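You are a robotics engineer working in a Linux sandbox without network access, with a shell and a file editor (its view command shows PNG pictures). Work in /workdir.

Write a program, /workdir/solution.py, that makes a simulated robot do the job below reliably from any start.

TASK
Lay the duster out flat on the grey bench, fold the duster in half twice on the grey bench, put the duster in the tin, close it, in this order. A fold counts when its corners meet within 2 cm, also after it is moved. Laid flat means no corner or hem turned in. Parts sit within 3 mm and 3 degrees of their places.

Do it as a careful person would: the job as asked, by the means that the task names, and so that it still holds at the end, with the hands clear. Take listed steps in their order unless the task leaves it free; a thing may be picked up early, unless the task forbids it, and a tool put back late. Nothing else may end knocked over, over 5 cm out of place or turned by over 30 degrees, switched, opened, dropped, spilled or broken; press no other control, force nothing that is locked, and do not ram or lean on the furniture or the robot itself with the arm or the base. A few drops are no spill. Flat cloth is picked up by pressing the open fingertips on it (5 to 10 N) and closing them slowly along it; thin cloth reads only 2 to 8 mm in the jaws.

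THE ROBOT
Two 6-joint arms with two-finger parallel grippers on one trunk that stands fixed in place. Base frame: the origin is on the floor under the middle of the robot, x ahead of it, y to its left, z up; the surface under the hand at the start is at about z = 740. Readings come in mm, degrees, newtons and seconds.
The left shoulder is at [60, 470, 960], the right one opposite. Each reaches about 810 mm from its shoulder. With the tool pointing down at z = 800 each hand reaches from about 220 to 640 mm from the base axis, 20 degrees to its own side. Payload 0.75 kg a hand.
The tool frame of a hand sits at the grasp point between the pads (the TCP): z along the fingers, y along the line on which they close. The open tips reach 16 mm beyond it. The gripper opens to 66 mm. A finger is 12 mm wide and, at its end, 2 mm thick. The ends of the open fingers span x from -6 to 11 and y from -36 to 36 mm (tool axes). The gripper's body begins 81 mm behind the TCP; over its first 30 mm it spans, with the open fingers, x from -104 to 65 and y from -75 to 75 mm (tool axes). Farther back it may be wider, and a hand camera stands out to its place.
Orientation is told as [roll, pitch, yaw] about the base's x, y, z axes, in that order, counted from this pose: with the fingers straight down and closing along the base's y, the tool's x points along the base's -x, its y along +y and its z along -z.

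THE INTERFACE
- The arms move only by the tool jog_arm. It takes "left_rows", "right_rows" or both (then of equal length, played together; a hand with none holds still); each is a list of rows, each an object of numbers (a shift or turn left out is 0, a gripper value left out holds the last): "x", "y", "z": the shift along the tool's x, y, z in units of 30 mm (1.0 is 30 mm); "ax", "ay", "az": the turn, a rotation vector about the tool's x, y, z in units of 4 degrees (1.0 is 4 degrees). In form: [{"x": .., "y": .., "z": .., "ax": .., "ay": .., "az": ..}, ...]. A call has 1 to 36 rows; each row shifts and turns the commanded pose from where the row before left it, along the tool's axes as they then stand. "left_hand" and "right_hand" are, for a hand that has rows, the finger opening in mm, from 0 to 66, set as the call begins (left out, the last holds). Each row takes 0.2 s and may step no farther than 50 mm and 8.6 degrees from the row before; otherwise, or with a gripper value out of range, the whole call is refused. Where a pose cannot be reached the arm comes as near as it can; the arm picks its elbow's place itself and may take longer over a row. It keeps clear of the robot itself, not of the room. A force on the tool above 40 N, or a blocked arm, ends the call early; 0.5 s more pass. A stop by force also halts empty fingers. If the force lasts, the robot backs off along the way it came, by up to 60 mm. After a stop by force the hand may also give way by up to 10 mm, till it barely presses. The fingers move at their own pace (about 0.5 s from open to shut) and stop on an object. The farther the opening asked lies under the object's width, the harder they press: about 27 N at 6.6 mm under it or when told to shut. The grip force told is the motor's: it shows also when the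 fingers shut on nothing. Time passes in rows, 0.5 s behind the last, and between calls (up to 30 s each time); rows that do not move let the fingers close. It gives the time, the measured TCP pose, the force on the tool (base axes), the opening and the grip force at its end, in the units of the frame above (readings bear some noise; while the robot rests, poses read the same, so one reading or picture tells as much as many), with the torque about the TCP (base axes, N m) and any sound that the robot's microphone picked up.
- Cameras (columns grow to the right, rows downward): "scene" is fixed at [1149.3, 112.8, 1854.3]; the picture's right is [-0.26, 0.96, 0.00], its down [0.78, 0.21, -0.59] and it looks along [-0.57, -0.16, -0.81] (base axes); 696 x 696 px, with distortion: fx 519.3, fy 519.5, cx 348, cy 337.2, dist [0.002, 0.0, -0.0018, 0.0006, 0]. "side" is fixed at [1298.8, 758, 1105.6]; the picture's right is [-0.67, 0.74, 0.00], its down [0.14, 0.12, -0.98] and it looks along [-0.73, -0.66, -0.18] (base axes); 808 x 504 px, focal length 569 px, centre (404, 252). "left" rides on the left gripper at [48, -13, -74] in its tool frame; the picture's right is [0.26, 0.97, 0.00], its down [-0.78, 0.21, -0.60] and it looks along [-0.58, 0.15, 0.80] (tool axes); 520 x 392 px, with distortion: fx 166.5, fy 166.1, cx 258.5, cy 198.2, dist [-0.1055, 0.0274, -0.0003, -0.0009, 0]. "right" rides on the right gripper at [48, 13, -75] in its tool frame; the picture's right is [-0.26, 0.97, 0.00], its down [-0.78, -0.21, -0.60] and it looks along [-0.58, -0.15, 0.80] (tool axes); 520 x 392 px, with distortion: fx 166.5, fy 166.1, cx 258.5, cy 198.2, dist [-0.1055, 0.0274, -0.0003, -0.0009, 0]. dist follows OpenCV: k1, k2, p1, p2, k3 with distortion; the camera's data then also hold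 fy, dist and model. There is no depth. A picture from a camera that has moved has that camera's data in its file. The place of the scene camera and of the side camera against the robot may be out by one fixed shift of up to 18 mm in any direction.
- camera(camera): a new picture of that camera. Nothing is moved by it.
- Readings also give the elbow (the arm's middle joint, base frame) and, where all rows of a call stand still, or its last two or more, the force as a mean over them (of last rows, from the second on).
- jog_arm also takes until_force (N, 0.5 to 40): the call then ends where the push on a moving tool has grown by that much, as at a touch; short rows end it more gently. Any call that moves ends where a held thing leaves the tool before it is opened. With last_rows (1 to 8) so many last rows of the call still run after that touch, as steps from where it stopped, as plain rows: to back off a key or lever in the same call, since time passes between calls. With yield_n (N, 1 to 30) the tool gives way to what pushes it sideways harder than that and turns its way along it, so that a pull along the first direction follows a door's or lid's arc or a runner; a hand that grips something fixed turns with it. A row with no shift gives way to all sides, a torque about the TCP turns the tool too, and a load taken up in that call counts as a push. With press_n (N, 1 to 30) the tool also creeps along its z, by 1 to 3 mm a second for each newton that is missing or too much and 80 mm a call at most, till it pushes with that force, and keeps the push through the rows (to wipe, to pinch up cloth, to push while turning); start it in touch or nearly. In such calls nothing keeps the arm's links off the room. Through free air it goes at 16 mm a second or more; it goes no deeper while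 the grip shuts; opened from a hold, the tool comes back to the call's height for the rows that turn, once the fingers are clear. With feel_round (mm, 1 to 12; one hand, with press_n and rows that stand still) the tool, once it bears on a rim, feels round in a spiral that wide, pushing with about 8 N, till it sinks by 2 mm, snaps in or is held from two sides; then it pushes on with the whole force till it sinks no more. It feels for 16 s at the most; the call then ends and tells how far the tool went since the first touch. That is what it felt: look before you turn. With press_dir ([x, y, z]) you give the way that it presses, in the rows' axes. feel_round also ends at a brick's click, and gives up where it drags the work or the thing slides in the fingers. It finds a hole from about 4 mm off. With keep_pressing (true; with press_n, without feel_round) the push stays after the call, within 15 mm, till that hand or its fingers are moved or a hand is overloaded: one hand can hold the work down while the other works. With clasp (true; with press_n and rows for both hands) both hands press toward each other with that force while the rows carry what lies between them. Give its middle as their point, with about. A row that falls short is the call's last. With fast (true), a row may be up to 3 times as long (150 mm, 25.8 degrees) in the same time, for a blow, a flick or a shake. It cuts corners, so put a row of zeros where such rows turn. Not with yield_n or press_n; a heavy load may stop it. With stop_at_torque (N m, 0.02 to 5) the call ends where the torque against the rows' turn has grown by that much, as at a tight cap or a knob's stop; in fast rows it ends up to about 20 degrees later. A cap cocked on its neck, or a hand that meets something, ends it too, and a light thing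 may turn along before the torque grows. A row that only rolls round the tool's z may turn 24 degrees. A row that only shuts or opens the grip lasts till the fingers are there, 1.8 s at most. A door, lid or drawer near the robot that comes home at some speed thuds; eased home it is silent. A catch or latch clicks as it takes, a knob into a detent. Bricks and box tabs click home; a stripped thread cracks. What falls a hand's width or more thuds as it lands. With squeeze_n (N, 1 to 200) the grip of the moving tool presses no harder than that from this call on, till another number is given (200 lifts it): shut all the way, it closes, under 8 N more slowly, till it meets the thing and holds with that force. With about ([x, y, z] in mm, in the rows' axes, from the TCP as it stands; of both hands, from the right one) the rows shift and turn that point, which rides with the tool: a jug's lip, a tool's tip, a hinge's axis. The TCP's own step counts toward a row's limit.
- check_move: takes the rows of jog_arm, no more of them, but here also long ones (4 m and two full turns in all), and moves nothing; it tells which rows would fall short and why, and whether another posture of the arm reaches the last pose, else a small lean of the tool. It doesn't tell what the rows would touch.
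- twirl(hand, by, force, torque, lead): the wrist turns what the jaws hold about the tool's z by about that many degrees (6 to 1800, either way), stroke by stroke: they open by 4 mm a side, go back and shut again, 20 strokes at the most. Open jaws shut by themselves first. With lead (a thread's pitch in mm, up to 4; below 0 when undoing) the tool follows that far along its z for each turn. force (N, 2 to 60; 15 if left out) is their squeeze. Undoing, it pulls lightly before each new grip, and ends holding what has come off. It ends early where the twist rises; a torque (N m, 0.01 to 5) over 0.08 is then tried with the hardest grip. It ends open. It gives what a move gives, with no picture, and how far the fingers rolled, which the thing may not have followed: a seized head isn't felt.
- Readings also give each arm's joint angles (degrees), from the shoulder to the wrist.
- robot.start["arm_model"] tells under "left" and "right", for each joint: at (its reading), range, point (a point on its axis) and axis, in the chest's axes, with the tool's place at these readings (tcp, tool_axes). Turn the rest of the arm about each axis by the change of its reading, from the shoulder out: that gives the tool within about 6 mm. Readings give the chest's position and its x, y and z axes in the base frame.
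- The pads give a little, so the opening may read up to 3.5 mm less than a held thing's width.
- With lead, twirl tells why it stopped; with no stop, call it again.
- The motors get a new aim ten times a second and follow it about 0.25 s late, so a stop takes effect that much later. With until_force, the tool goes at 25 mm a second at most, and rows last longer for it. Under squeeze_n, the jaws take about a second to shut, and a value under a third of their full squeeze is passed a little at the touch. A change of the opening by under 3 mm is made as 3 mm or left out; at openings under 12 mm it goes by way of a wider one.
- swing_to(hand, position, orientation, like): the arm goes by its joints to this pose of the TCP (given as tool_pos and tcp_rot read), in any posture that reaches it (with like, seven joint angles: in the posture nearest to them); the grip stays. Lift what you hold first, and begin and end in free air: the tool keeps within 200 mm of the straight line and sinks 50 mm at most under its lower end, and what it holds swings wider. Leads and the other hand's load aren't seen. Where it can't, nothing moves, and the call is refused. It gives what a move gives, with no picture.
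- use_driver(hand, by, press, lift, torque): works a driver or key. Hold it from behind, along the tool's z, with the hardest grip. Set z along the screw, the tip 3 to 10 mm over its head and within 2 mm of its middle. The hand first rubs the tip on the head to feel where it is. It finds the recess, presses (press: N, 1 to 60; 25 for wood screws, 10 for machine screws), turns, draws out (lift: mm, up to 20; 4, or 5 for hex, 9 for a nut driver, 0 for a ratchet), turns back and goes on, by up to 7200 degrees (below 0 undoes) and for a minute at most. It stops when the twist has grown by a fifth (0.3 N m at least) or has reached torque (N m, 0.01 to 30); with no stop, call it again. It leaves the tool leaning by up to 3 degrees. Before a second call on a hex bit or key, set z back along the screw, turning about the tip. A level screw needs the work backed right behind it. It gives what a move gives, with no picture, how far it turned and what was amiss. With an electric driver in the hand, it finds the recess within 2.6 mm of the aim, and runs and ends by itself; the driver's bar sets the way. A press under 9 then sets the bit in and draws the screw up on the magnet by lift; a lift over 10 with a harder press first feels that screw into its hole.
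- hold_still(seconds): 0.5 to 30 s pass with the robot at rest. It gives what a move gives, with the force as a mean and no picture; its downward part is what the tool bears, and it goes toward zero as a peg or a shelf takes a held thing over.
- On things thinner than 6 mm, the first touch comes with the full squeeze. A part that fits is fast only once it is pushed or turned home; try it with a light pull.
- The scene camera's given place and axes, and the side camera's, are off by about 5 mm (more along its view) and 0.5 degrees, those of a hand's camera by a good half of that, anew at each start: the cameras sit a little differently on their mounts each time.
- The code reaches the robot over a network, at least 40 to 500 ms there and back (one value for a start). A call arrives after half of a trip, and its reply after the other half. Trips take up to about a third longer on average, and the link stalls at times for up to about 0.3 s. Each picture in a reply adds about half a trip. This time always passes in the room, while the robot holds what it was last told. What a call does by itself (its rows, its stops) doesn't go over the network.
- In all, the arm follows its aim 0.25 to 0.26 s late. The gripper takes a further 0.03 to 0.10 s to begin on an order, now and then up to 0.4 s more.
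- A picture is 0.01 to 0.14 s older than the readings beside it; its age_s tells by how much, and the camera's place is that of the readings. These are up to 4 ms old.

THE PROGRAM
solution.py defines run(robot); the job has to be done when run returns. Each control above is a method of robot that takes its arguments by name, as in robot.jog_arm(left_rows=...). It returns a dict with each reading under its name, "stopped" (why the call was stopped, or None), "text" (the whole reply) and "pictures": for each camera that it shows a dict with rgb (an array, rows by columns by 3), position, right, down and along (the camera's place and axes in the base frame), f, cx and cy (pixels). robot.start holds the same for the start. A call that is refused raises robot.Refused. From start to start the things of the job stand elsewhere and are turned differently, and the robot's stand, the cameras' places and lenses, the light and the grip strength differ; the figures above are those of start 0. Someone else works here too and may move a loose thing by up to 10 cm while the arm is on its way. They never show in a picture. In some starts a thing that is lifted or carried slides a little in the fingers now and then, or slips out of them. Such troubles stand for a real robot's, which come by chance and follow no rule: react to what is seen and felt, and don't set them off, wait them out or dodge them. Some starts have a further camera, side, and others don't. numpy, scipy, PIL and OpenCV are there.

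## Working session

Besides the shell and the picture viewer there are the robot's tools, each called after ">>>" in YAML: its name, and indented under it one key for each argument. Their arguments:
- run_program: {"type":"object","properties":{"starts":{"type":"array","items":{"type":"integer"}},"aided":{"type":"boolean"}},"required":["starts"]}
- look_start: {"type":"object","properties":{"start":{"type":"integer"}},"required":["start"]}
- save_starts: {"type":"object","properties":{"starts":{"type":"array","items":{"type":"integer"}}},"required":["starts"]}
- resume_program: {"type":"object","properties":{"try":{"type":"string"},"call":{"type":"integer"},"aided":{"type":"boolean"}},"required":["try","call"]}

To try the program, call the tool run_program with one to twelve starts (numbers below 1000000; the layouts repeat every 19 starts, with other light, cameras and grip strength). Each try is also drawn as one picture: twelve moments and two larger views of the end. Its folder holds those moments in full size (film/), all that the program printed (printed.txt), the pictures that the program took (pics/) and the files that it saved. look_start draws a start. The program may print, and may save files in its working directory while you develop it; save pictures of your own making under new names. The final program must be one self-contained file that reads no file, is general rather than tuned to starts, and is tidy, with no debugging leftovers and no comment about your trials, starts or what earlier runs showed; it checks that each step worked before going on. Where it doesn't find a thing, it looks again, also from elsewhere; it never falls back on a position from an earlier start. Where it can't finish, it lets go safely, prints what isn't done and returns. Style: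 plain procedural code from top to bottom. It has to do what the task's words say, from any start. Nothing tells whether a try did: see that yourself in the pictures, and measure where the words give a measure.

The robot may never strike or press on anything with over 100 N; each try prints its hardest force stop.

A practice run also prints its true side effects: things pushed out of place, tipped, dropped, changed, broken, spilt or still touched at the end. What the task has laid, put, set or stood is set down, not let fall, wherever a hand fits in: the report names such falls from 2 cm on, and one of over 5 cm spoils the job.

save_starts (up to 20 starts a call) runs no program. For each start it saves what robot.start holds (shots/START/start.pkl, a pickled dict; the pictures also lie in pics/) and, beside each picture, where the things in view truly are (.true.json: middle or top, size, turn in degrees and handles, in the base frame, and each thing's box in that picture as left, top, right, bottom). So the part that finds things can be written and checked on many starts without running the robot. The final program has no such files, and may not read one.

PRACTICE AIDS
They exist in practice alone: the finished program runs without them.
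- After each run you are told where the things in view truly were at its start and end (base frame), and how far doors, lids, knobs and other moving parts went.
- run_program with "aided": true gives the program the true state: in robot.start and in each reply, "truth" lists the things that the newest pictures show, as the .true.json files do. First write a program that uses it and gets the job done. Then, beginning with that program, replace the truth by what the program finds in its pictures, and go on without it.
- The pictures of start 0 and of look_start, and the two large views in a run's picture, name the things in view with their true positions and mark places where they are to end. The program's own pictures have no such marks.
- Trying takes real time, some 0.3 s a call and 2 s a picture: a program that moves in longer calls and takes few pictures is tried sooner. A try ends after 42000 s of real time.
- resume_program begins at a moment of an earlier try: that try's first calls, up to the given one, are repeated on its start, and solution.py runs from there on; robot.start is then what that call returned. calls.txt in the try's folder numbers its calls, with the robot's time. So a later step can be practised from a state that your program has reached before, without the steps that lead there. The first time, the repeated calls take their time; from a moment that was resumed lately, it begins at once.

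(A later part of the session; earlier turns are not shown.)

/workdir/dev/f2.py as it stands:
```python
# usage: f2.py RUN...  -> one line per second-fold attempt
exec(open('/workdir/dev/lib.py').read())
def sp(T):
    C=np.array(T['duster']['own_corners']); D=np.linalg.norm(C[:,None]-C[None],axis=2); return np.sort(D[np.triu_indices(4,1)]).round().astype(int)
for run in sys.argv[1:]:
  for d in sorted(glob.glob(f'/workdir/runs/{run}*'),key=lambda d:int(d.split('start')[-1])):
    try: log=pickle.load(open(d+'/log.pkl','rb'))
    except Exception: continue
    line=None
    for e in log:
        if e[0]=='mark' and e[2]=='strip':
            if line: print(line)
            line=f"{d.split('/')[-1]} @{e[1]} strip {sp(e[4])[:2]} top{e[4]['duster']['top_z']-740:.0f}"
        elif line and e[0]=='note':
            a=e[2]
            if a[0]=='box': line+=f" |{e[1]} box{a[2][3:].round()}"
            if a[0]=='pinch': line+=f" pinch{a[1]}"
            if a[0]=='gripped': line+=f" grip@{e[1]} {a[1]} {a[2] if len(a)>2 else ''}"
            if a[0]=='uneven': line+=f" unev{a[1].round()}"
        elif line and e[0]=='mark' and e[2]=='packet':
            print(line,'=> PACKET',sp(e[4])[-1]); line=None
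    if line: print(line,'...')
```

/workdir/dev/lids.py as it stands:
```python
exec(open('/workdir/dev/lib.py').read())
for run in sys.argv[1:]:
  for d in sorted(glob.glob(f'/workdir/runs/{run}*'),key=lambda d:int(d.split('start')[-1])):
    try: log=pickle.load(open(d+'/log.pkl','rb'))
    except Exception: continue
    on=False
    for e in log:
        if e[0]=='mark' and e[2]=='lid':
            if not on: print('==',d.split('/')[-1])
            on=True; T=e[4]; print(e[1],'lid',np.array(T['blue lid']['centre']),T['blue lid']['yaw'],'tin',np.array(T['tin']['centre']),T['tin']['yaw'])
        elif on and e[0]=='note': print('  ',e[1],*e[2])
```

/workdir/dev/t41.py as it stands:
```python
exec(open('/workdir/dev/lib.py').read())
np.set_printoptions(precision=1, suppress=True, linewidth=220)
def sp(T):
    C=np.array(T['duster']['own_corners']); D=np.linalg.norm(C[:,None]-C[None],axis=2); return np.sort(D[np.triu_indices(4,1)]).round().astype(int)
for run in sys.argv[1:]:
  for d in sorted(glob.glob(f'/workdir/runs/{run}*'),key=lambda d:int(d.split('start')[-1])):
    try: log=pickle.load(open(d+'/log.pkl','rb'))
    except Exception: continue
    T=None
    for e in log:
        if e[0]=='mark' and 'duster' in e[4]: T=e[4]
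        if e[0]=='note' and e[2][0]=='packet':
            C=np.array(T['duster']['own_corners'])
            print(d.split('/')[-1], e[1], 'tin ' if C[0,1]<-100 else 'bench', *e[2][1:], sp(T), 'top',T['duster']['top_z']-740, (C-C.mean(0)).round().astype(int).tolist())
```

>>> run_program:
  starts: [31,32,33,34,35,36,37,38,39,40,41,42]
  aided: true

```text
start 31: the program ran to its end; ended at 433 s after 278 calls; force stops 0; side effects: none; picture: runs/048_start31/film.png
truly, at the start (base frame, mm): duster middle [359.0, -128.0, 753.0], its own corners [[325.0, 12.0, 746.0], [345.0, -99.0, 741.0], [438.0, -226.0, 741.0], [462.0, -115.0, 742.0]], 43% lying open; grey bench top [480.0, -90.0, 740.0], turned -90.0 degrees; box top [406.0, -460.0, 744.0], turned -22.0 degrees; tin middle [406.0, -460.0, 762.0], turned -22.0 degrees; blue lid middle [486.0, 170.0, 757.0], turned 112.0 degrees
truly, at the end (base frame, mm): duster middle [409.0, -462.0, 746.0], its own corners [[482.0, -443.0, 747.0], [489.0, -435.0, 746.0], [489.0, -436.0, 746.0], [481.0, -444.0, 745.0]], 29% lying open; grey bench top [480.0, -90.0, 740.0], turned -90.0 degrees; box top [406.0, -462.0, 744.0], turned -22.0 degrees; tin middle [406.0, -462.0, 762.0], turned -22.0 degrees; blue lid middle [408.0, -461.0, 796.0], turned 68.0 degrees
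wall 1909

start 32: the program ran to its end; ended at 801 s after 504 calls; force stops 0; side effects: lens cloth is still touched; picture: runs/048_start32/film.png
truly, at the start (base frame, mm): duster middle [273.0, -1.0, 755.0], its own corners [[196.0, 92.0, 754.0], [280.0, 30.0, 741.0], [334.0, -120.0, 741.0], [377.0, 8.0, 741.0]], 39% lying open; grey bench top [480.0, 10.0, 740.0], turned -90.0 degrees; box top [281.0, -322.0, 744.0], turned -177.0 degrees; tin middle [281.0, -322.0, 762.0], turned -177.0 degrees; blue lid middle [282.0, 264.0, 757.0], turned -85.0 degrees
truly, at the end (base frame, mm): duster middle [333.0, -40.0, 747.0], its own corners [[256.0, 96.0, 754.0], [263.0, -68.0, 741.0], [399.0, -191.0, 741.0], [444.0, 42.0, 741.0]], 66% lying open; grey bench top [480.0, 10.0, 740.0], turned -90.0 degrees; box top [281.0, -322.0, 744.0], turned -177.0 degrees; tin middle [281.0, -322.0, 762.0], turned -177.0 degrees; blue lid middle [306.0, 427.0, 757.0], turned -89.0 degrees
time limit
wall 3957

start 33: the program ran to its end; ended at 614 s after 448 calls; force stops 0; side effects: none; picture: runs/048_start33/film.png
truly, at the start (base frame, mm): duster middle [443.0, -80.0, 755.0], its own corners [[370.0, 3.0, 751.0], [437.0, -61.0, 741.0], [536.0, -161.0, 741.0], [539.0, -86.0, 741.0]], 32% lying open; grey bench top [530.0, -40.0, 740.0], turned -90.0 degrees; box top [475.0, -399.0, 744.0], turned -165.0 degrees; tin middle [475.0, -399.0, 762.0], turned -165.0 degrees; blue lid middle [503.0, 196.0, 757.0], turned -12.0 degrees
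truly, at the end (base frame, mm): duster middle [478.0, -408.0, 747.0], its own corners [[521.0, -341.0, 748.0], [521.0, -338.0, 747.0], [520.0, -339.0, 746.0], [522.0, -346.0, 745.0]], 28% lying open; grey bench top [530.0, -40.0, 740.0], turned -90.0 degrees; box top [476.0, -404.0, 744.0], turned -164.0 degrees; tin middle [476.0, -404.0, 762.0], turned -164.0 degrees; blue lid middle [477.0, -404.0, 796.0], turned 15.0 degrees
wall 3358

start 34: the program ran to its end; ended at 672 s after 496 calls; force stops 0; side effects: none; picture: runs/048_start34/film.png
truly, at the start (base frame, mm): duster middle [343.0, -30.0, 754.0], its own corners [[306.0, 108.0, 741.0], [319.0, -13.0, 741.0], [423.0, -111.0, 741.0], [438.0, -21.0, 741.0]], 38% lying open; grey bench top [480.0, 10.0, 740.0], turned -90.0 degrees; box top [433.0, -280.0, 744.0], turned 96.0 degrees; tin middle [433.0, -280.0, 762.0], turned 96.0 degrees; blue lid middle [342.0, 263.0, 757.0], turned -39.0 degrees
truly, at the end (base frame, mm): duster middle [437.0, -283.0, 747.0], its own corners [[495.0, -227.0, 750.0], [497.0, -227.0, 745.0], [497.0, -234.0, 745.0], [493.0, -230.0, 752.0]], 26% lying open; grey bench top [480.0, 10.0, 740.0], turned -90.0 degrees; box top [433.0, -281.0, 744.0], turned 96.0 degrees; tin middle [433.0, -281.0, 762.0], turned 96.0 degrees; blue lid middle [434.0, -281.0, 796.0], turned 6.0 degrees
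wall 3154

start 35: the program ran to its end; ended at 483 s after 358 calls; force stops 0; side effects: none; picture: runs/048_start35/film.png
truly, at the start (base frame, mm): duster middle [359.0, -78.0, 753.0], its own corners [[325.0, 62.0, 746.0], [345.0, -49.0, 741.0], [438.0, -177.0, 741.0], [462.0, -65.0, 741.0]], 43% lying open; grey bench top [480.0, -40.0, 740.0], turned -90.0 degrees; box top [391.0, -371.0, 744.0], turned 133.0 degrees; tin middle [391.0, -371.0, 762.0], turned 133.0 degrees; blue lid middle [297.0, 186.0, 757.0], turned -141.0 degrees
truly, at the end (base frame, mm): duster middle [391.0, -360.0, 747.0], its own corners [[395.0, -280.0, 747.0], [393.0, -277.0, 746.0], [389.0, -279.0, 746.0], [390.0, -283.0, 745.0]], 29% lying open; grey bench top [480.0, -40.0, 740.0], turned -90.0 degrees; box top [394.0, -373.0, 744.0], turned 133.0 degrees; tin middle [394.0, -373.0, 762.0], turned 133.0 degrees; blue lid middle [393.0, -372.0, 796.0], turned -137.0 degrees
wall 2227

start 36: the program ran to its end; ended at 803 s after 576 calls; force stops 0; side effects: lens cloth is still touched; picture: runs/048_start36/film.png
truly, at the start (base frame, mm): duster middle [425.0, 25.0, 755.0], its own corners [[331.0, 84.0, 743.0], [420.0, 42.0, 741.0], [519.0, -79.0, 741.0], [515.0, 62.0, 741.0]], 35% lying open; grey bench top [580.0, 60.0, 740.0], turned -90.0 degrees; box top [430.0, -285.0, 744.0], turned 156.0 degrees; tin middle [430.0, -285.0, 762.0], turned 156.0 degrees; blue lid middle [524.0, 327.0, 757.0], turned -71.0 degrees
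truly, at the end (base frame, mm): duster middle [491.0, 45.0, 813.0], its own corners [[487.0, -81.0, 757.0], [503.0, -78.0, 768.0], [496.0, 166.0, 759.0], [476.0, 165.0, 753.0]], 17% lying open; grey bench top [580.0, 60.0, 740.0], turned -90.0 degrees; box top [430.0, -285.0, 744.0], turned 156.0 degrees; tin middle [430.0, -285.0, 762.0], turned 156.0 degrees; blue lid middle [448.0, 431.0, 757.0], turned -89.0 degrees
time limit
wall 3500

start 37: the program ran to its end; ended at 801 s after 601 calls; force stops 0; side effects: lens cloth is still touched; picture: runs/048_start37/film.png
truly, at the start (base frame, mm): duster middle [407.0, -94.0, 757.0], its own corners [[308.0, -36.0, 749.0], [399.0, -70.0, 740.0], [509.0, -174.0, 741.0], [492.0, -56.0, 741.0]], 33% lying open; grey bench top [480.0, -90.0, 740.0], turned -90.0 degrees; box top [519.0, -394.0, 744.0], turned 66.0 degrees; tin middle [519.0, -394.0, 762.0], turned 66.0 degrees; blue lid middle [382.0, 136.0, 757.0], turned 98.0 degrees
truly, at the end (base frame, mm): duster middle [407.0, 9.0, 743.0], its own corners [[469.0, -123.0, 741.0], [284.0, -97.0, 740.0], [306.0, 139.0, 750.0], [540.0, 109.0, 740.0]], 88% lying open; grey bench top [480.0, -90.0, 740.0], turned -90.0 degrees; box top [519.0, -394.0, 744.0], turned 66.0 degrees; tin middle [519.0, -394.0, 762.0], turned 66.0 degrees; blue lid middle [384.0, 410.0, 757.0], turned 89.0 degrees; etch cell leaflet middle [689.0, 160.0, 508.0], turned -90.0 degrees
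time limit
wall 4287

start 38: the program ran to its end; ended at 804 s after 624 calls; force stops 0; side effects: lc lid is still touched; picture: runs/048_start38/film.png
truly, at the start (base frame, mm): duster middle [447.0, -36.0, 756.0], its own corners [[350.0, 13.0, 746.0], [440.0, -22.0, 741.0], [552.0, -108.0, 741.0], [541.0, -14.0, 741.0]], 34% lying open; grey bench top [530.0, -40.0, 740.0], turned -90.0 degrees; box top [498.0, -421.0, 744.0], turned 51.0 degrees; tin middle [498.0, -421.0, 762.0], turned 51.0 degrees; blue lid middle [447.0, 227.0, 757.0], turned -44.0 degrees
truly, at the end (base frame, mm): duster middle [502.0, -426.0, 747.0], its own corners [[504.0, -345.0, 748.0], [499.0, -352.0, 745.0], [501.0, -347.0, 746.0], [501.0, -343.0, 747.0]], 27% lying open; grey bench top [530.0, -40.0, 740.0], turned -90.0 degrees; box top [503.0, -424.0, 744.0], turned 52.0 degrees; tin middle [503.0, -424.0, 762.0], turned 52.0 degrees; blue lid middle [349.0, 18.0, 759.0], turned -38.0 degrees
time limit
wall 3900

start 39: the program ran to its end; ended at 803 s after 595 calls; force stops 2, the hardest at 40 N; side effects: lens cloth is still touched; picture: runs/048_start39/film.png
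truly, at the start (base frame, mm): duster middle [345.0, 72.0, 756.0], its own corners [[364.0, 211.0, 741.0], [345.0, 92.0, 741.0], [376.0, -70.0, 741.0], [310.0, 93.0, 775.0]], 33% lying open; grey bench top [480.0, 60.0, 740.0], turned -90.0 degrees; box top [355.0, -218.0, 744.0], turned -82.0 degrees; tin middle [355.0, -218.0, 762.0], turned -82.0 degrees; blue lid middle [442.0, 386.0, 757.0], turned -81.0 degrees
truly, at the end (base frame, mm): duster middle [223.0, 41.0, 896.0], its own corners [[230.0, 179.0, 913.0], [237.0, -62.0, 918.0], [228.0, -86.0, 921.0], [248.0, 94.0, 770.0]], 24% lying open; grey bench top [480.0, 60.0, 740.0], turned -90.0 degrees; box top [355.0, -218.0, 744.0], turned -82.0 degrees; tin middle [355.0, -218.0, 762.0], turned -82.0 degrees; blue lid middle [442.0, 425.0, 757.0], turned -90.0 degrees
time limit
wall 3724

start 40: the program ran to its end; ended at 366 s after 262 calls; force stops 0; side effects: none; picture: runs/048_start40/film.png
truly, at the start (base frame, mm): duster middle [359.0, -28.0, 753.0], its own corners [[325.0, 112.0, 746.0], [345.0, 1.0, 741.0], [438.0, -127.0, 741.0], [462.0, -15.0, 742.0]], 43% lying open; grey bench top [480.0, 10.0, 740.0], turned -90.0 degrees; box top [409.0, -307.0, 744.0], turned 125.0 degrees; tin middle [409.0, -307.0, 762.0], turned 125.0 degrees; blue lid middle [428.0, 247.0, 757.0], turned -46.0 degrees
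truly, at the end (base frame, mm): duster middle [409.0, -306.0, 748.0], its own corners [[427.0, -230.0, 748.0], [430.0, -225.0, 747.0], [424.0, -229.0, 746.0], [425.0, -235.0, 745.0]], 28% lying open; grey bench top [480.0, 10.0, 740.0], turned -90.0 degrees; box top [411.0, -310.0, 744.0], turned 125.0 degrees; tin middle [411.0, -310.0, 762.0], turned 125.0 degrees; blue lid middle [413.0, -310.0, 796.0], turned -55.0 degrees
wall 1737

start 41: the program ran to its end; ended at 802 s after 475 calls; force stops 0; side effects: lens cloth is still touched; picture: runs/048_start41/film.png
truly, at the start (base frame, mm): duster middle [409.0, 22.0, 753.0], its own corners [[375.0, 162.0, 746.0], [395.0, 51.0, 741.0], [488.0, -77.0, 741.0], [512.0, 35.0, 742.0]], 43% lying open; grey bench top [530.0, 60.0, 740.0], turned -90.0 degrees; box top [430.0, -221.0, 744.0], turned 4.0 degrees; tin middle [430.0, -221.0, 762.0], turned 4.0 degrees; blue lid middle [444.0, 279.0, 757.0], turned 154.0 degrees
truly, at the end (base frame, mm): duster middle [407.0, 44.0, 742.0], its own corners [[458.0, -81.0, 741.0], [465.0, -75.0, 741.0], [459.0, 169.0, 741.0], [461.0, 166.0, 741.0]], 51% lying open; grey bench top [530.0, 60.0, 740.0], turned -90.0 degrees; box top [430.0, -221.0, 744.0], turned 4.0 degrees; tin middle [430.0, -221.0, 762.0], turned 4.0 degrees; blue lid middle [437.0, 433.0, 757.0], turned -179.0 degrees
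time limit
wall 3575

start 42: the program ran to its end; ended at 801 s after 506 calls; force stops 0; side effects: lc lid is still touched; picture: runs/048_start42/film.png
truly, at the start (base frame, mm): duster middle [338.0, -73.0, 756.0], its own corners [[251.0, 5.0, 763.0], [324.0, -58.0, 741.0], [410.0, -187.0, 741.0], [437.0, -69.0, 741.0]], 35% lying open; grey bench top [530.0, -40.0, 740.0], turned -90.0 degrees; box top [466.0, -358.0, 744.0], turned -152.0 degrees; tin middle [466.0, -358.0, 762.0], turned -152.0 degrees; blue lid middle [467.0, 207.0, 757.0], turned 161.0 degrees
truly, at the end (base frame, mm): duster middle [470.0, -365.0, 747.0], its own corners [[499.0, -287.0, 746.0], [494.0, -289.0, 745.0], [503.0, -294.0, 745.0], [497.0, -293.0, 758.0]], 28% lying open; grey bench top [530.0, -40.0, 740.0], turned -90.0 degrees; box top [469.0, -363.0, 744.0], turned -152.0 degrees; tin middle [469.0, -363.0, 762.0], turned -152.0 degrees; blue lid middle [470.0, -364.0, 796.0], turned -152.0 degrees; polishing holder leaflet middle [739.0, -290.0, 508.0], turned -90.0 degrees
time limit
wall 3694
```

```bash
cd /workdir; python3 dev/f2.py 048 | cut -c1-330; python3 dev/t41.py 048; python3 dev/lids.py 048 | grep -v "closely\|again\|low\|down"
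```

```text
048_start31 @119 strip [ 6 10] top14 |121 box[119. 245.] pinch[2.6, 0.8] |153 box[118. 241.] pinch[2.6, 7.9] grip@193 3.0 [  6   6 153 157 158 162] unev[ 3. -3.] => PACKET 14
048_start32 @138 strip [205 238] top21 => PACKET 327
048_start32 @181 strip [3 7] top11 |183 box[121. 243.] pinch[1.9, 1.5] |214 box[121. 244.] pinch[1.9, 0.8] |249 box[120. 243.] pinch[1.9, 1.0] |294 box[119. 246.] pinch[1.9, 1.3] => PACKET 252
048_start33 @312 strip [2 9] top17 |314 box[119. 243.] pinch[3.1, 4.2] grip@371 3.9 [  1   2 160 160 161 161] unev[-0.  8.] => PACKET 5
048_start34 @310 strip [3 8] top16 |312 box[122. 240.] pinch[1.8, 1.9] |352 box[121. 246.] pinch[1.8, 1.8] |382 box[121. 245.] pinch[2.5, 15.0] grip@419 4.0 [  3   6 162 162 163 163] unev[-1. 11.] => PACKET 12
048_start35 @219 strip [3 4] top6 |221 box[122. 244.] pinch[3.1, 3.5] grip@266 4.3 [  1   1 160 161 161 162] unev[ -0. -15.] => PACKET 6
048_start37 @275 strip [1 8] top8 |277 box[120. 242.] pinch[2.4, 16.9] grip@311 3.7 [ 18  43 104 122 141 159] unev[ 5. 64.] => PACKET 159
048_start38 @158 strip [1 3] top8 |160 box[120. 240.] pinch[2.3, 11.4] grip@196 2.3 [  3   4 184 185 188 189] |214 box[120. 227.] |231 box[120. 234.] pinch[2.0, 21.9] grip@281 12.5 [  2   8 157 157 164 164] unev[19. -5.] |299 box[121. 230.] => PACKET 209
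048_start38 @435 strip [ 7 11] top19 |437 box[115. 242.] pinch[2.0, 21.7] grip@495 4.3 [  2   6 163 164 166 167] unev[24. 17.] |513 box[121. 229.] |531 box[120. 237.] pinch[2.6, 11.6] grip@575 4.6 [  3   7 163 165 166 168] unev[-3.  7.] => PACKET 13
048_start39 @416 strip [9 9] top24 |418 box[123. 245.] pinch[2.6, 0.1] |449 box[121. 246.] pinch[2.6, 0.3] |492 box[121. 247.] pinch[1.9, 0.0] |527 box[121. 246.] pinch[1.6, 33.1] grip@566 2.2 [  4  12 223 227 230 233] => PACKET 246
048_start40 @130 strip [4 9] top18 |132 box[117. 244.] pinch[2.3, 20.7] grip@182 4.6 [  1   6 161 162 164 165] unev[ 2. -3.] => PACKET 31
048_start41 @460 strip [ 3 14] top19 |462 box[118. 245.] ...
048_start42 @372 strip [ 3 11] top29 |374 box[121. 245.] pinch[3.0, 2.6] grip@429 4.3 [  1  10 166 166 167 168] unev[-4.  9.] => PACKET 16
048_start31 205 bench [122.7 130.3] 0.95 [ 1  3 13 13 14 14] top 11.0 [[2, -6, 1], [-1, 7, 0], [0, 7, -1], [0, -7, -1]]
048_start31 233 tin  [126.5 120.9] 0.96 [ 1  2 10 11 11 12] top 12.0 [[-3, -4, 1], [4, 4, 0], [4, 4, 0], [-4, -4, -1]]
048_start33 383 bench [122.2 122.8] 0.98 [1 2 2 4 5 5] top 14.0 [[2, -2, 2], [0, 2, 0], [0, 0, 0], [-2, 0, -1]]
048_start33 411 tin  [124.  125.3] 0.96 [2 3 3 6 7 8] top 21.0 [[0, 0, 2], [0, 3, 0], [-1, 2, 0], [1, -5, -2]]
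048_start34 431 bench [124.4 124.6] 0.96 [ 4  6  8 10 11 12] top 16.0 [[-3, 2, 2], [3, 2, -3], [5, -4, -3], [-4, -1, 4]]
048_start34 457 tin  [123.7 123.9] 0.95 [4 5 7 9 9 9] top 19.0 [[0, 2, 2], [2, 2, -3], [2, -4, -3], [-2, 0, 4]]
048_start35 278 bench [124.3 123. ] 0.97 [2 3 3 4 5 6] top 14.0 [[2, -3, 1], [0, 1, 1], [-1, 2, 0], [-2, -1, -1]]
048_start35 305 tin  [124.2 125.2] 0.96 [4 4 4 5 5 6] top 19.0 [[3, 0, 1], [1, 3, 0], [-2, 1, 0], [-1, -3, -1]]
048_start38 587 bench [125.1 125.9] 0.96 [ 4  4  5 10 13 13] top 17.0 [[4, 1, 1], [-8, -4, -1], [1, -1, 0], [2, 4, 1]]
048_start38 614 tin  [123.8 126.1] 0.97 [4 4 4 5 9 9] top 19.0 [[3, 2, 2], [-2, -5, -2], [0, 0, 0], [0, 4, 0]]
048_start40 194 bench [125.1 124.1] 0.96 [ 1  9 10 24 29 31] top 15.0 [[5, 0, 2], [4, 9, 0], [3, 8, 0], [-12, -17, -2]]
048_start40 222 tin  [127.7 125. ] 0.95 [ 4  5  6  6  7 10] top 26.0 [[0, 0, 2], [4, 4, 0], [-2, 1, 0], [-2, -5, -2]]
048_start42 441 bench [124.6 125.3] 0.96 [ 2  9 10 12 12 16] top 14.0 [[0, 3, -2], [-2, 2, -3], [5, -5, -3], [-4, 0, 9]]
048_start42 469 tin  [123.6 126.7] 0.96 [ 5  8 10 14 14 14] top 18.0 [[1, 4, -2], [-4, 2, -4], [5, -3, -4], [-1, -2, 10]]
== 048_start31
235 lid [446. 406. 757.] 91.0 tin [ 406. -462.  762.] -22.0
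   243 lid moved False [ 38.5 353.1]
244 lid [374. 372. 757.] 91.0 tin [ 406. -462.  762.] -22.0
   257 lid moved True [ 8.7 -3.3]
258 lid [345.  12. 757.] 68.0 tin [ 406. -462.  762.] -22.0
   277 free [ 2.  1. 34.  0.  0.] [-1.  -0.9 -1.2 -1.3] [-1.4 -1.  -0.7 -1.1]
== 048_start33
413 lid [450. 428. 757.] 0.0 tin [ 476. -404.  762.] -164.0
   426 lid moved True [ 3.4 -1.6]
427 lid [344.  12. 757.] 16.0 tin [ 476. -404.  762.] -164.0
   447 free [ 1.  0. 34. -1.  0.] [-1.7 -0.6 -1.1 -2.2] [-1.2 -0.3 -0.7 -1.5]
== 048_start34
459 lid [342. 427. 757.] 0.0 tin [ 433. -281.  762.] 96.0
   473 lid moved True [2.9 0.4]
474 lid [346.  10. 757.] 6.0 tin [ 433. -281.  762.] 96.0
   495 free [ 1.  0. 34.  0.  0.] [ 0.2 -0.1 -1.2 -0.9] [ 0.1 -0.  -0.5 -0.4]
== 048_start35
307 lid [300. 427. 757.] -90.0 tin [ 394. -373.  762.] 133.0
   321 lid moved True [ 6.8 -1. ]
322 lid [345.  13. 757.] -137.0 tin [ 394. -373.  762.] 133.0
336 lid [341.   7. 757.] -137.0 tin [ 394. -373.  762.] 133.0
   357 free [-1.  1. 34.  0.  0.] [ 0.3  1.2  0.1 -0.8] [ 0.5  1.2  0.3 -0.4]
== 048_start38
616 lid [402. 431. 757.] 0.0 tin [ 503. -424.  762.] 52.0
== 048_start40
224 lid [425. 432. 757.] 1.0 tin [ 411. -310.  762.] 125.0
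   239 lid moved True [ 1.8 -0. ]
240 lid [345.  14. 757.] -55.0 tin [ 411. -310.  762.] 125.0
   261 free [ 2.  0. 34.  0.  0.] [-0.2  0.4 -0.7 -1.3] [-0.2  0.6 -0.  -0.8]
== 048_start42
471 lid [464. 421. 757.] 179.0 tin [ 469. -363.  762.] -152.0
   486 lid moved True [ 2.4 -0.6]
487 lid [350.   6. 757.] -152.0 tin [ 469. -363.  762.] -152.0
```

```bash
cd /workdir; ls; ls runs | tail -20; wc -l src/*.py; df -h . | tail -1
```

```text
dev
pics
runs
shots
solution.py
src
start0
041_start22
042_start22
043_start22
044_start22
045_start22
046_start22
047_start22
048_start31
048_start32
048_start33
048_start34
048_start35
048_start36
048_start37
048_start38
048_start39
048_start40
048_start41
048_start42
bad
  269 src/a_geometry.py
  209 src/b_things.py
  192 src/c_motion.py
  169 src/d_cloth.py
  190 src/e_grips.py
  275 src/f_flatten.py
  302 src/g_fold.py
  148 src/h_lid.py
   41 src/i_main.py
 1795 total
/dev/vda        252G  2.7G   79G   4% /
```

```bash
cd /workdir; cat src/e_grips.py
```

```text
# ---------------------------------------------------------------- room for the hands, and pinching cloth

HAND_BALLS = np.array([(0, 0, -50, 36), (0, 45, -112, 36), (0, -45, -112, 36), (-76, 0, -125, 36), (-36, 0, -115, 32),
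                       (40, 0, -95, 26), (0, 0, -165, 45), (0, 0, -215, 45)], float)   # tool axes from the tips, radius
DECK_X, DECK_Z = 186.0, 836.0           # the front and the top of the robot's own deck
SPAN = 56.0                             # the opening at which cloth is pinched
HOLDS = 1.2                             # the least opening that tells of cloth in the jaws
GENTLE = 2.2                            # the opening that holds four layers lightly and two not at all


def balls(pose):
    return pose[0] + HAND_BALLS[:, :3] @ pose[1].T


def hand_gap(a, b):
    """The room between two hands at these poses."""
    radii = HAND_BALLS[:, 3]
    return float((np.linalg.norm(balls(a)[:, None] - balls(b)[None], axis=2) - radii[:, None] - radii[None]).min())


def outside_square(thing, half, points):
    """How far points lie outside a square, seen from above."""
    offsets = np.asarray(points, float)[..., :2] - thing[:2]
    over = np.abs(np.stack([offsets @ toward(thing[2]), offsets @ toward(thing[2] + 90)], -1)) - half
    return np.linalg.norm(np.maximum(over, 0), axis=-1)


def has_room(hand, pose, things=("lid", "tin")):
    """Whether the arm reaches the pose with the hand clear of the deck, the bench and the things."""
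    centres, radii = balls(pose), HAND_BALLS[:, 3]
    room = [np.hypot(np.maximum(centres[:, 0] - DECK_X, 0), np.maximum(centres[:, 2] - DECK_Z, 0)) - radii,
            (centres[:, 2] - BENCH_Z - 10 - radii)[1:]]
    tips = pose[0] + np.outer([-33.0, 0.0, 33.0], pose[1][:, 1])
    centres, radii = np.vstack([centres, tips]), np.r_[radii, 6.0, 6.0, 6.0]
    for name, half, top in (("tin", TIN_HALF, TIN_HEIGHT), ("lid", LID_HALF, LID_TOP), ("lid", 15.0, 35.0)):
        if name in things:
            over = np.maximum(centres[:, 2] - BENCH_Z - top, 0)
            room.append(np.hypot(outside_square(S.things[name], half, centres), over) - radii - 6)
    return min(map(min, room)) > 0 and joints_for(hand, pose, 6.0) is not None


def yaw_for(hand, yaw):
    """The same yaw, counted so that the wrist can turn between any two of them."""
    return wrap(yaw + 45 * SIDE[hand]) - 45 * SIDE[hand]


def pinch_choices(hand, xy, closing):
    """The ways in which a hand can pinch at xy, its fingers closing along that heading: (cost, yaw, lean)."""
    choices = []
    for yaw in (yaw_for(hand, closing + 90), yaw_for(hand, closing - 90)):
        for lean in (0.0, 12.0, -12.0, 24.0, -24.0, 34.0):
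            pose = above(xy, 0.0), grip_axes(yaw, lean)
            if has_room(hand, pose) and has_room(hand, shifted(pose, 110 * UP)):
                choices.append((abs(lean) / 40 + abs(yaw + 45 * SIDE[hand]) / 200, yaw, lean))
    return choices


def pressing(hands, force):
    """The options that make hands press straight down."""
    way = unit(np.mean([aim_of(hand)[1].T @ -UP for hand in hands], 0))
    return dict(press_n=force, press_dir=[float(v) for v in way])


def touch_down(poses, force, grips=None, within=8.0, ways_up=None):
    """Sets the fingertips down at these poses and presses. The soft joints let them land a little too far from the
    shoulder, which is allowed for; where they still land beside, they are set down once more."""
    aims = {hand: shifted(pose, -3.0 * unit((pose[0] - S.arm[hand].points[1]) * [1, 1, 0])) for hand, pose in poses.items()}
    up = ways_up or {hand: UP for hand in poses}
    for last in (False, True):
        low = {hand: shifted(aim, 9 * up[hand]) for hand, aim in aims.items()}
        move({hand: [shifted(aim, 35 * up[hand]), low[hand]] for hand, aim in aims.items()}, 20.0, grips)
        settle(low, 2.0, 2)
        move({hand: shifted(aim, 2 * up[hand]) for hand, aim in aims.items()}, 3.0, touching=True)
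        still(aims, 6, **pressing(aims, force))
        misses = {hand: (pose_of(hand)[0] - poses[hand][0]) * [1, 1, 0] for hand in aims}
        note("landed", *misses.values(), quiet=True)
        aims = {hand: shifted(aims[hand], -0.7 * miss) for hand, miss in misses.items() if norm(miss) > within}
        if last or not aims or any(joints_for(hand, aim, 0.5) is None for hand, aim in aims.items()):
            return
        move({hand: raised(hand, 25.0) for hand in aims}, 15.0)


def level(hands, force):
    """Rolls the pressing hands, by small steps, till both fingertips bear alike, as the torque tells."""
    for _ in range(6):
        uneven = {hand: float(S.arm[hand].moment @ aim_of(hand)[1][:, 0]) for hand in hands}
        note("level", *[f"{m:.2f}" for m in uneven.values()], quiet=True)
        rows = {hand: [{"ax": float(np.clip(0.5 * moment, -0.2, 0.2))}, {}] for hand, moment in uneven.items() if abs(moment) > 0.13}
        if not rows:
            return
        take(S.robot.jog_arm(**{hand + "_rows": rows[hand] for hand in rows}, **pressing(rows, force)))


def holds(hand):
    return HOLDS < S.arm[hand].gap < 15 and S.arm[hand].squeeze > 2.0


def gather(hands, force, hold):
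    """Closes the pressing fingertips slowly along the cloth, to the opening hold, and lifts them a little."""
    for gap in (45.0, 34.0, 24.0, 15.0, 7.0):
        still(hands, 1, {hand: gap for hand in hands}, **pressing(hands, force))
    move({hand: [shifted(aim_of(hand), rise * UP) for rise in (0.3, 0.6, 16.0)] for hand in hands}, 6.0, {hand: hold for hand in hands})


def pinch(poses, force=8.0, tries=2, within=8.0):
    """Presses the open fingertips on the cloth and closes them along it. Tells whether all hands hold some."""
    empty = dict(poses)
    for _ in range(tries):
        touch_down(empty, force, {hand: SPAN for hand in empty}, within)
        level(empty, force)
        gather(empty, force, 0.0)
        note("pinch", [S.arm[hand].gap for hand in empty], quiet=all(map(holds, empty)))
        empty = {hand: pose for hand, pose in poses.items() if not holds(hand)}
        if not empty:
            return True
    return False


def let_go(hands):
    """Opens the fingers and draws them up off the cloth."""
    still(hands, 2, {hand: OPEN for hand in hands})
    move({hand: [raised(hand, 45.0), raised(hand, 100.0)] for hand in hands}, 20.0)


def set_down(hands):
    """Lowers what the hands hold to the bench, lets go and draws them up."""
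    holding = [hand for hand in hands if holds(hand) and aim_of(hand)[0][2] > BENCH_Z + 20]
    if holding:
        move({hand: within_reach(hand, (above(aim_of(hand)[0], 12.0), aim_of(hand)[1])) for hand in holding}, 16.0)
    let_go(hands)


def see_corner(view, corner):
    """The corner as a hand's own camera shows it, or None where it is not there."""
    outline, light = footprint(view, corner.place - 130, corner.place + 130)
    if outline is None:
        return None
    near = [other for other in find_corners(outline, light, view.place)
            if norm(other.place - corner.place) < 25 and light[other.index] > 0.45]
    if near:
        return min(near, key=lambda other: norm(other.place - corner.place) - 3 * other.merit).place
    nearest = outline[np.linalg.norm(outline - corner.place, axis=1).argmin()]
    return nearest if norm(nearest - corner.place) < 60 else None


def hanging_path(hand, places, yaw, middle):
    """Poses near that yaw, all turned alike, for carrying cloth through the places with the hand on its own side of y = middle."""
    inward = math.copysign(1.0, -SIDE[hand] * toward(yaw)[1])
    ways = [(lean + 1.5 * abs(swing) + 2 * abs(roll), swing, lean, roll) for lean in (0.0, 10.0, 20.0, 30.0, 40.0)
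            for swing in (0.0, 18.0, -18.0, 36.0, -36.0) for roll in (0.0, 15.0)]
    for _, swing, lean, roll in sorted(ways):
        poses = [(place, turn([0, -roll, 0]) @ grip_axes(yaw + swing, inward * lean)) for place in places]
        aside = SIDE[hand] * (balls(poses[0])[:, 1] - middle) - HAND_BALLS[:, 3]
        if aside.min() > 3 and all(has_room(hand, pose, ()) for pose in poses):
            return poses
    return None


def hanging_paths(points, y, apart, yaws):
    """For both hands, so far apart along y, the poses at the points (x, height); or None."""
    paths = {hand: hanging_path(hand, [above((x, y + SIDE[hand] * apart / 2), height) for x, height in points], yaws[hand], y)
             for hand in HANDS}
    return None if None in paths.values() else paths


def stretch(most):
    """Draws the hands apart till the cloth between them is just taut. Gives how far apart they are."""
    pulls = []
    while all(map(holds, HANDS)) and aim_of("left")[0][1] - aim_of("right")[0][1] < most:
        goals = {hand: shifted(aim_of(hand), [0.0, SIDE[hand] * 4.0, 0.0]) for hand in HANDS}
        if move(goals, 2.0, touching=True):
            break
        pulls.append((S.arm["right"].force[1] - S.arm["left"].force[1]) / 2)
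        if pulls[-1] > (min(pulls[:-1]) + 2.5 if pulls[:-1] else 8.5):
            break
    apart = pose_of("left")[0][1] - pose_of("right")[0][1] - 6.0
    note("taut", apart)
    return apart


def trail_down(paths, quick):
    """Carries hanging cloth along the paths, down to the bench. The hands pass so many poses before the last
    quickly and from rest, so that the lower hem lands pointing back and is not tucked under."""
    move({hand: path[:-1 - quick] + [path[-2 - quick]] * min(quick, 3) for hand, path in paths.items()}, 16.0)
    note("lay", quick, *tell_heights(), quiet=True)
    if quick:
        move({hand: path[-1 - quick:-1] for hand, path in paths.items()}, 140.0, fast=True)
    move({hand: path[-1] for hand, path in paths.items()}, 9.0)
```

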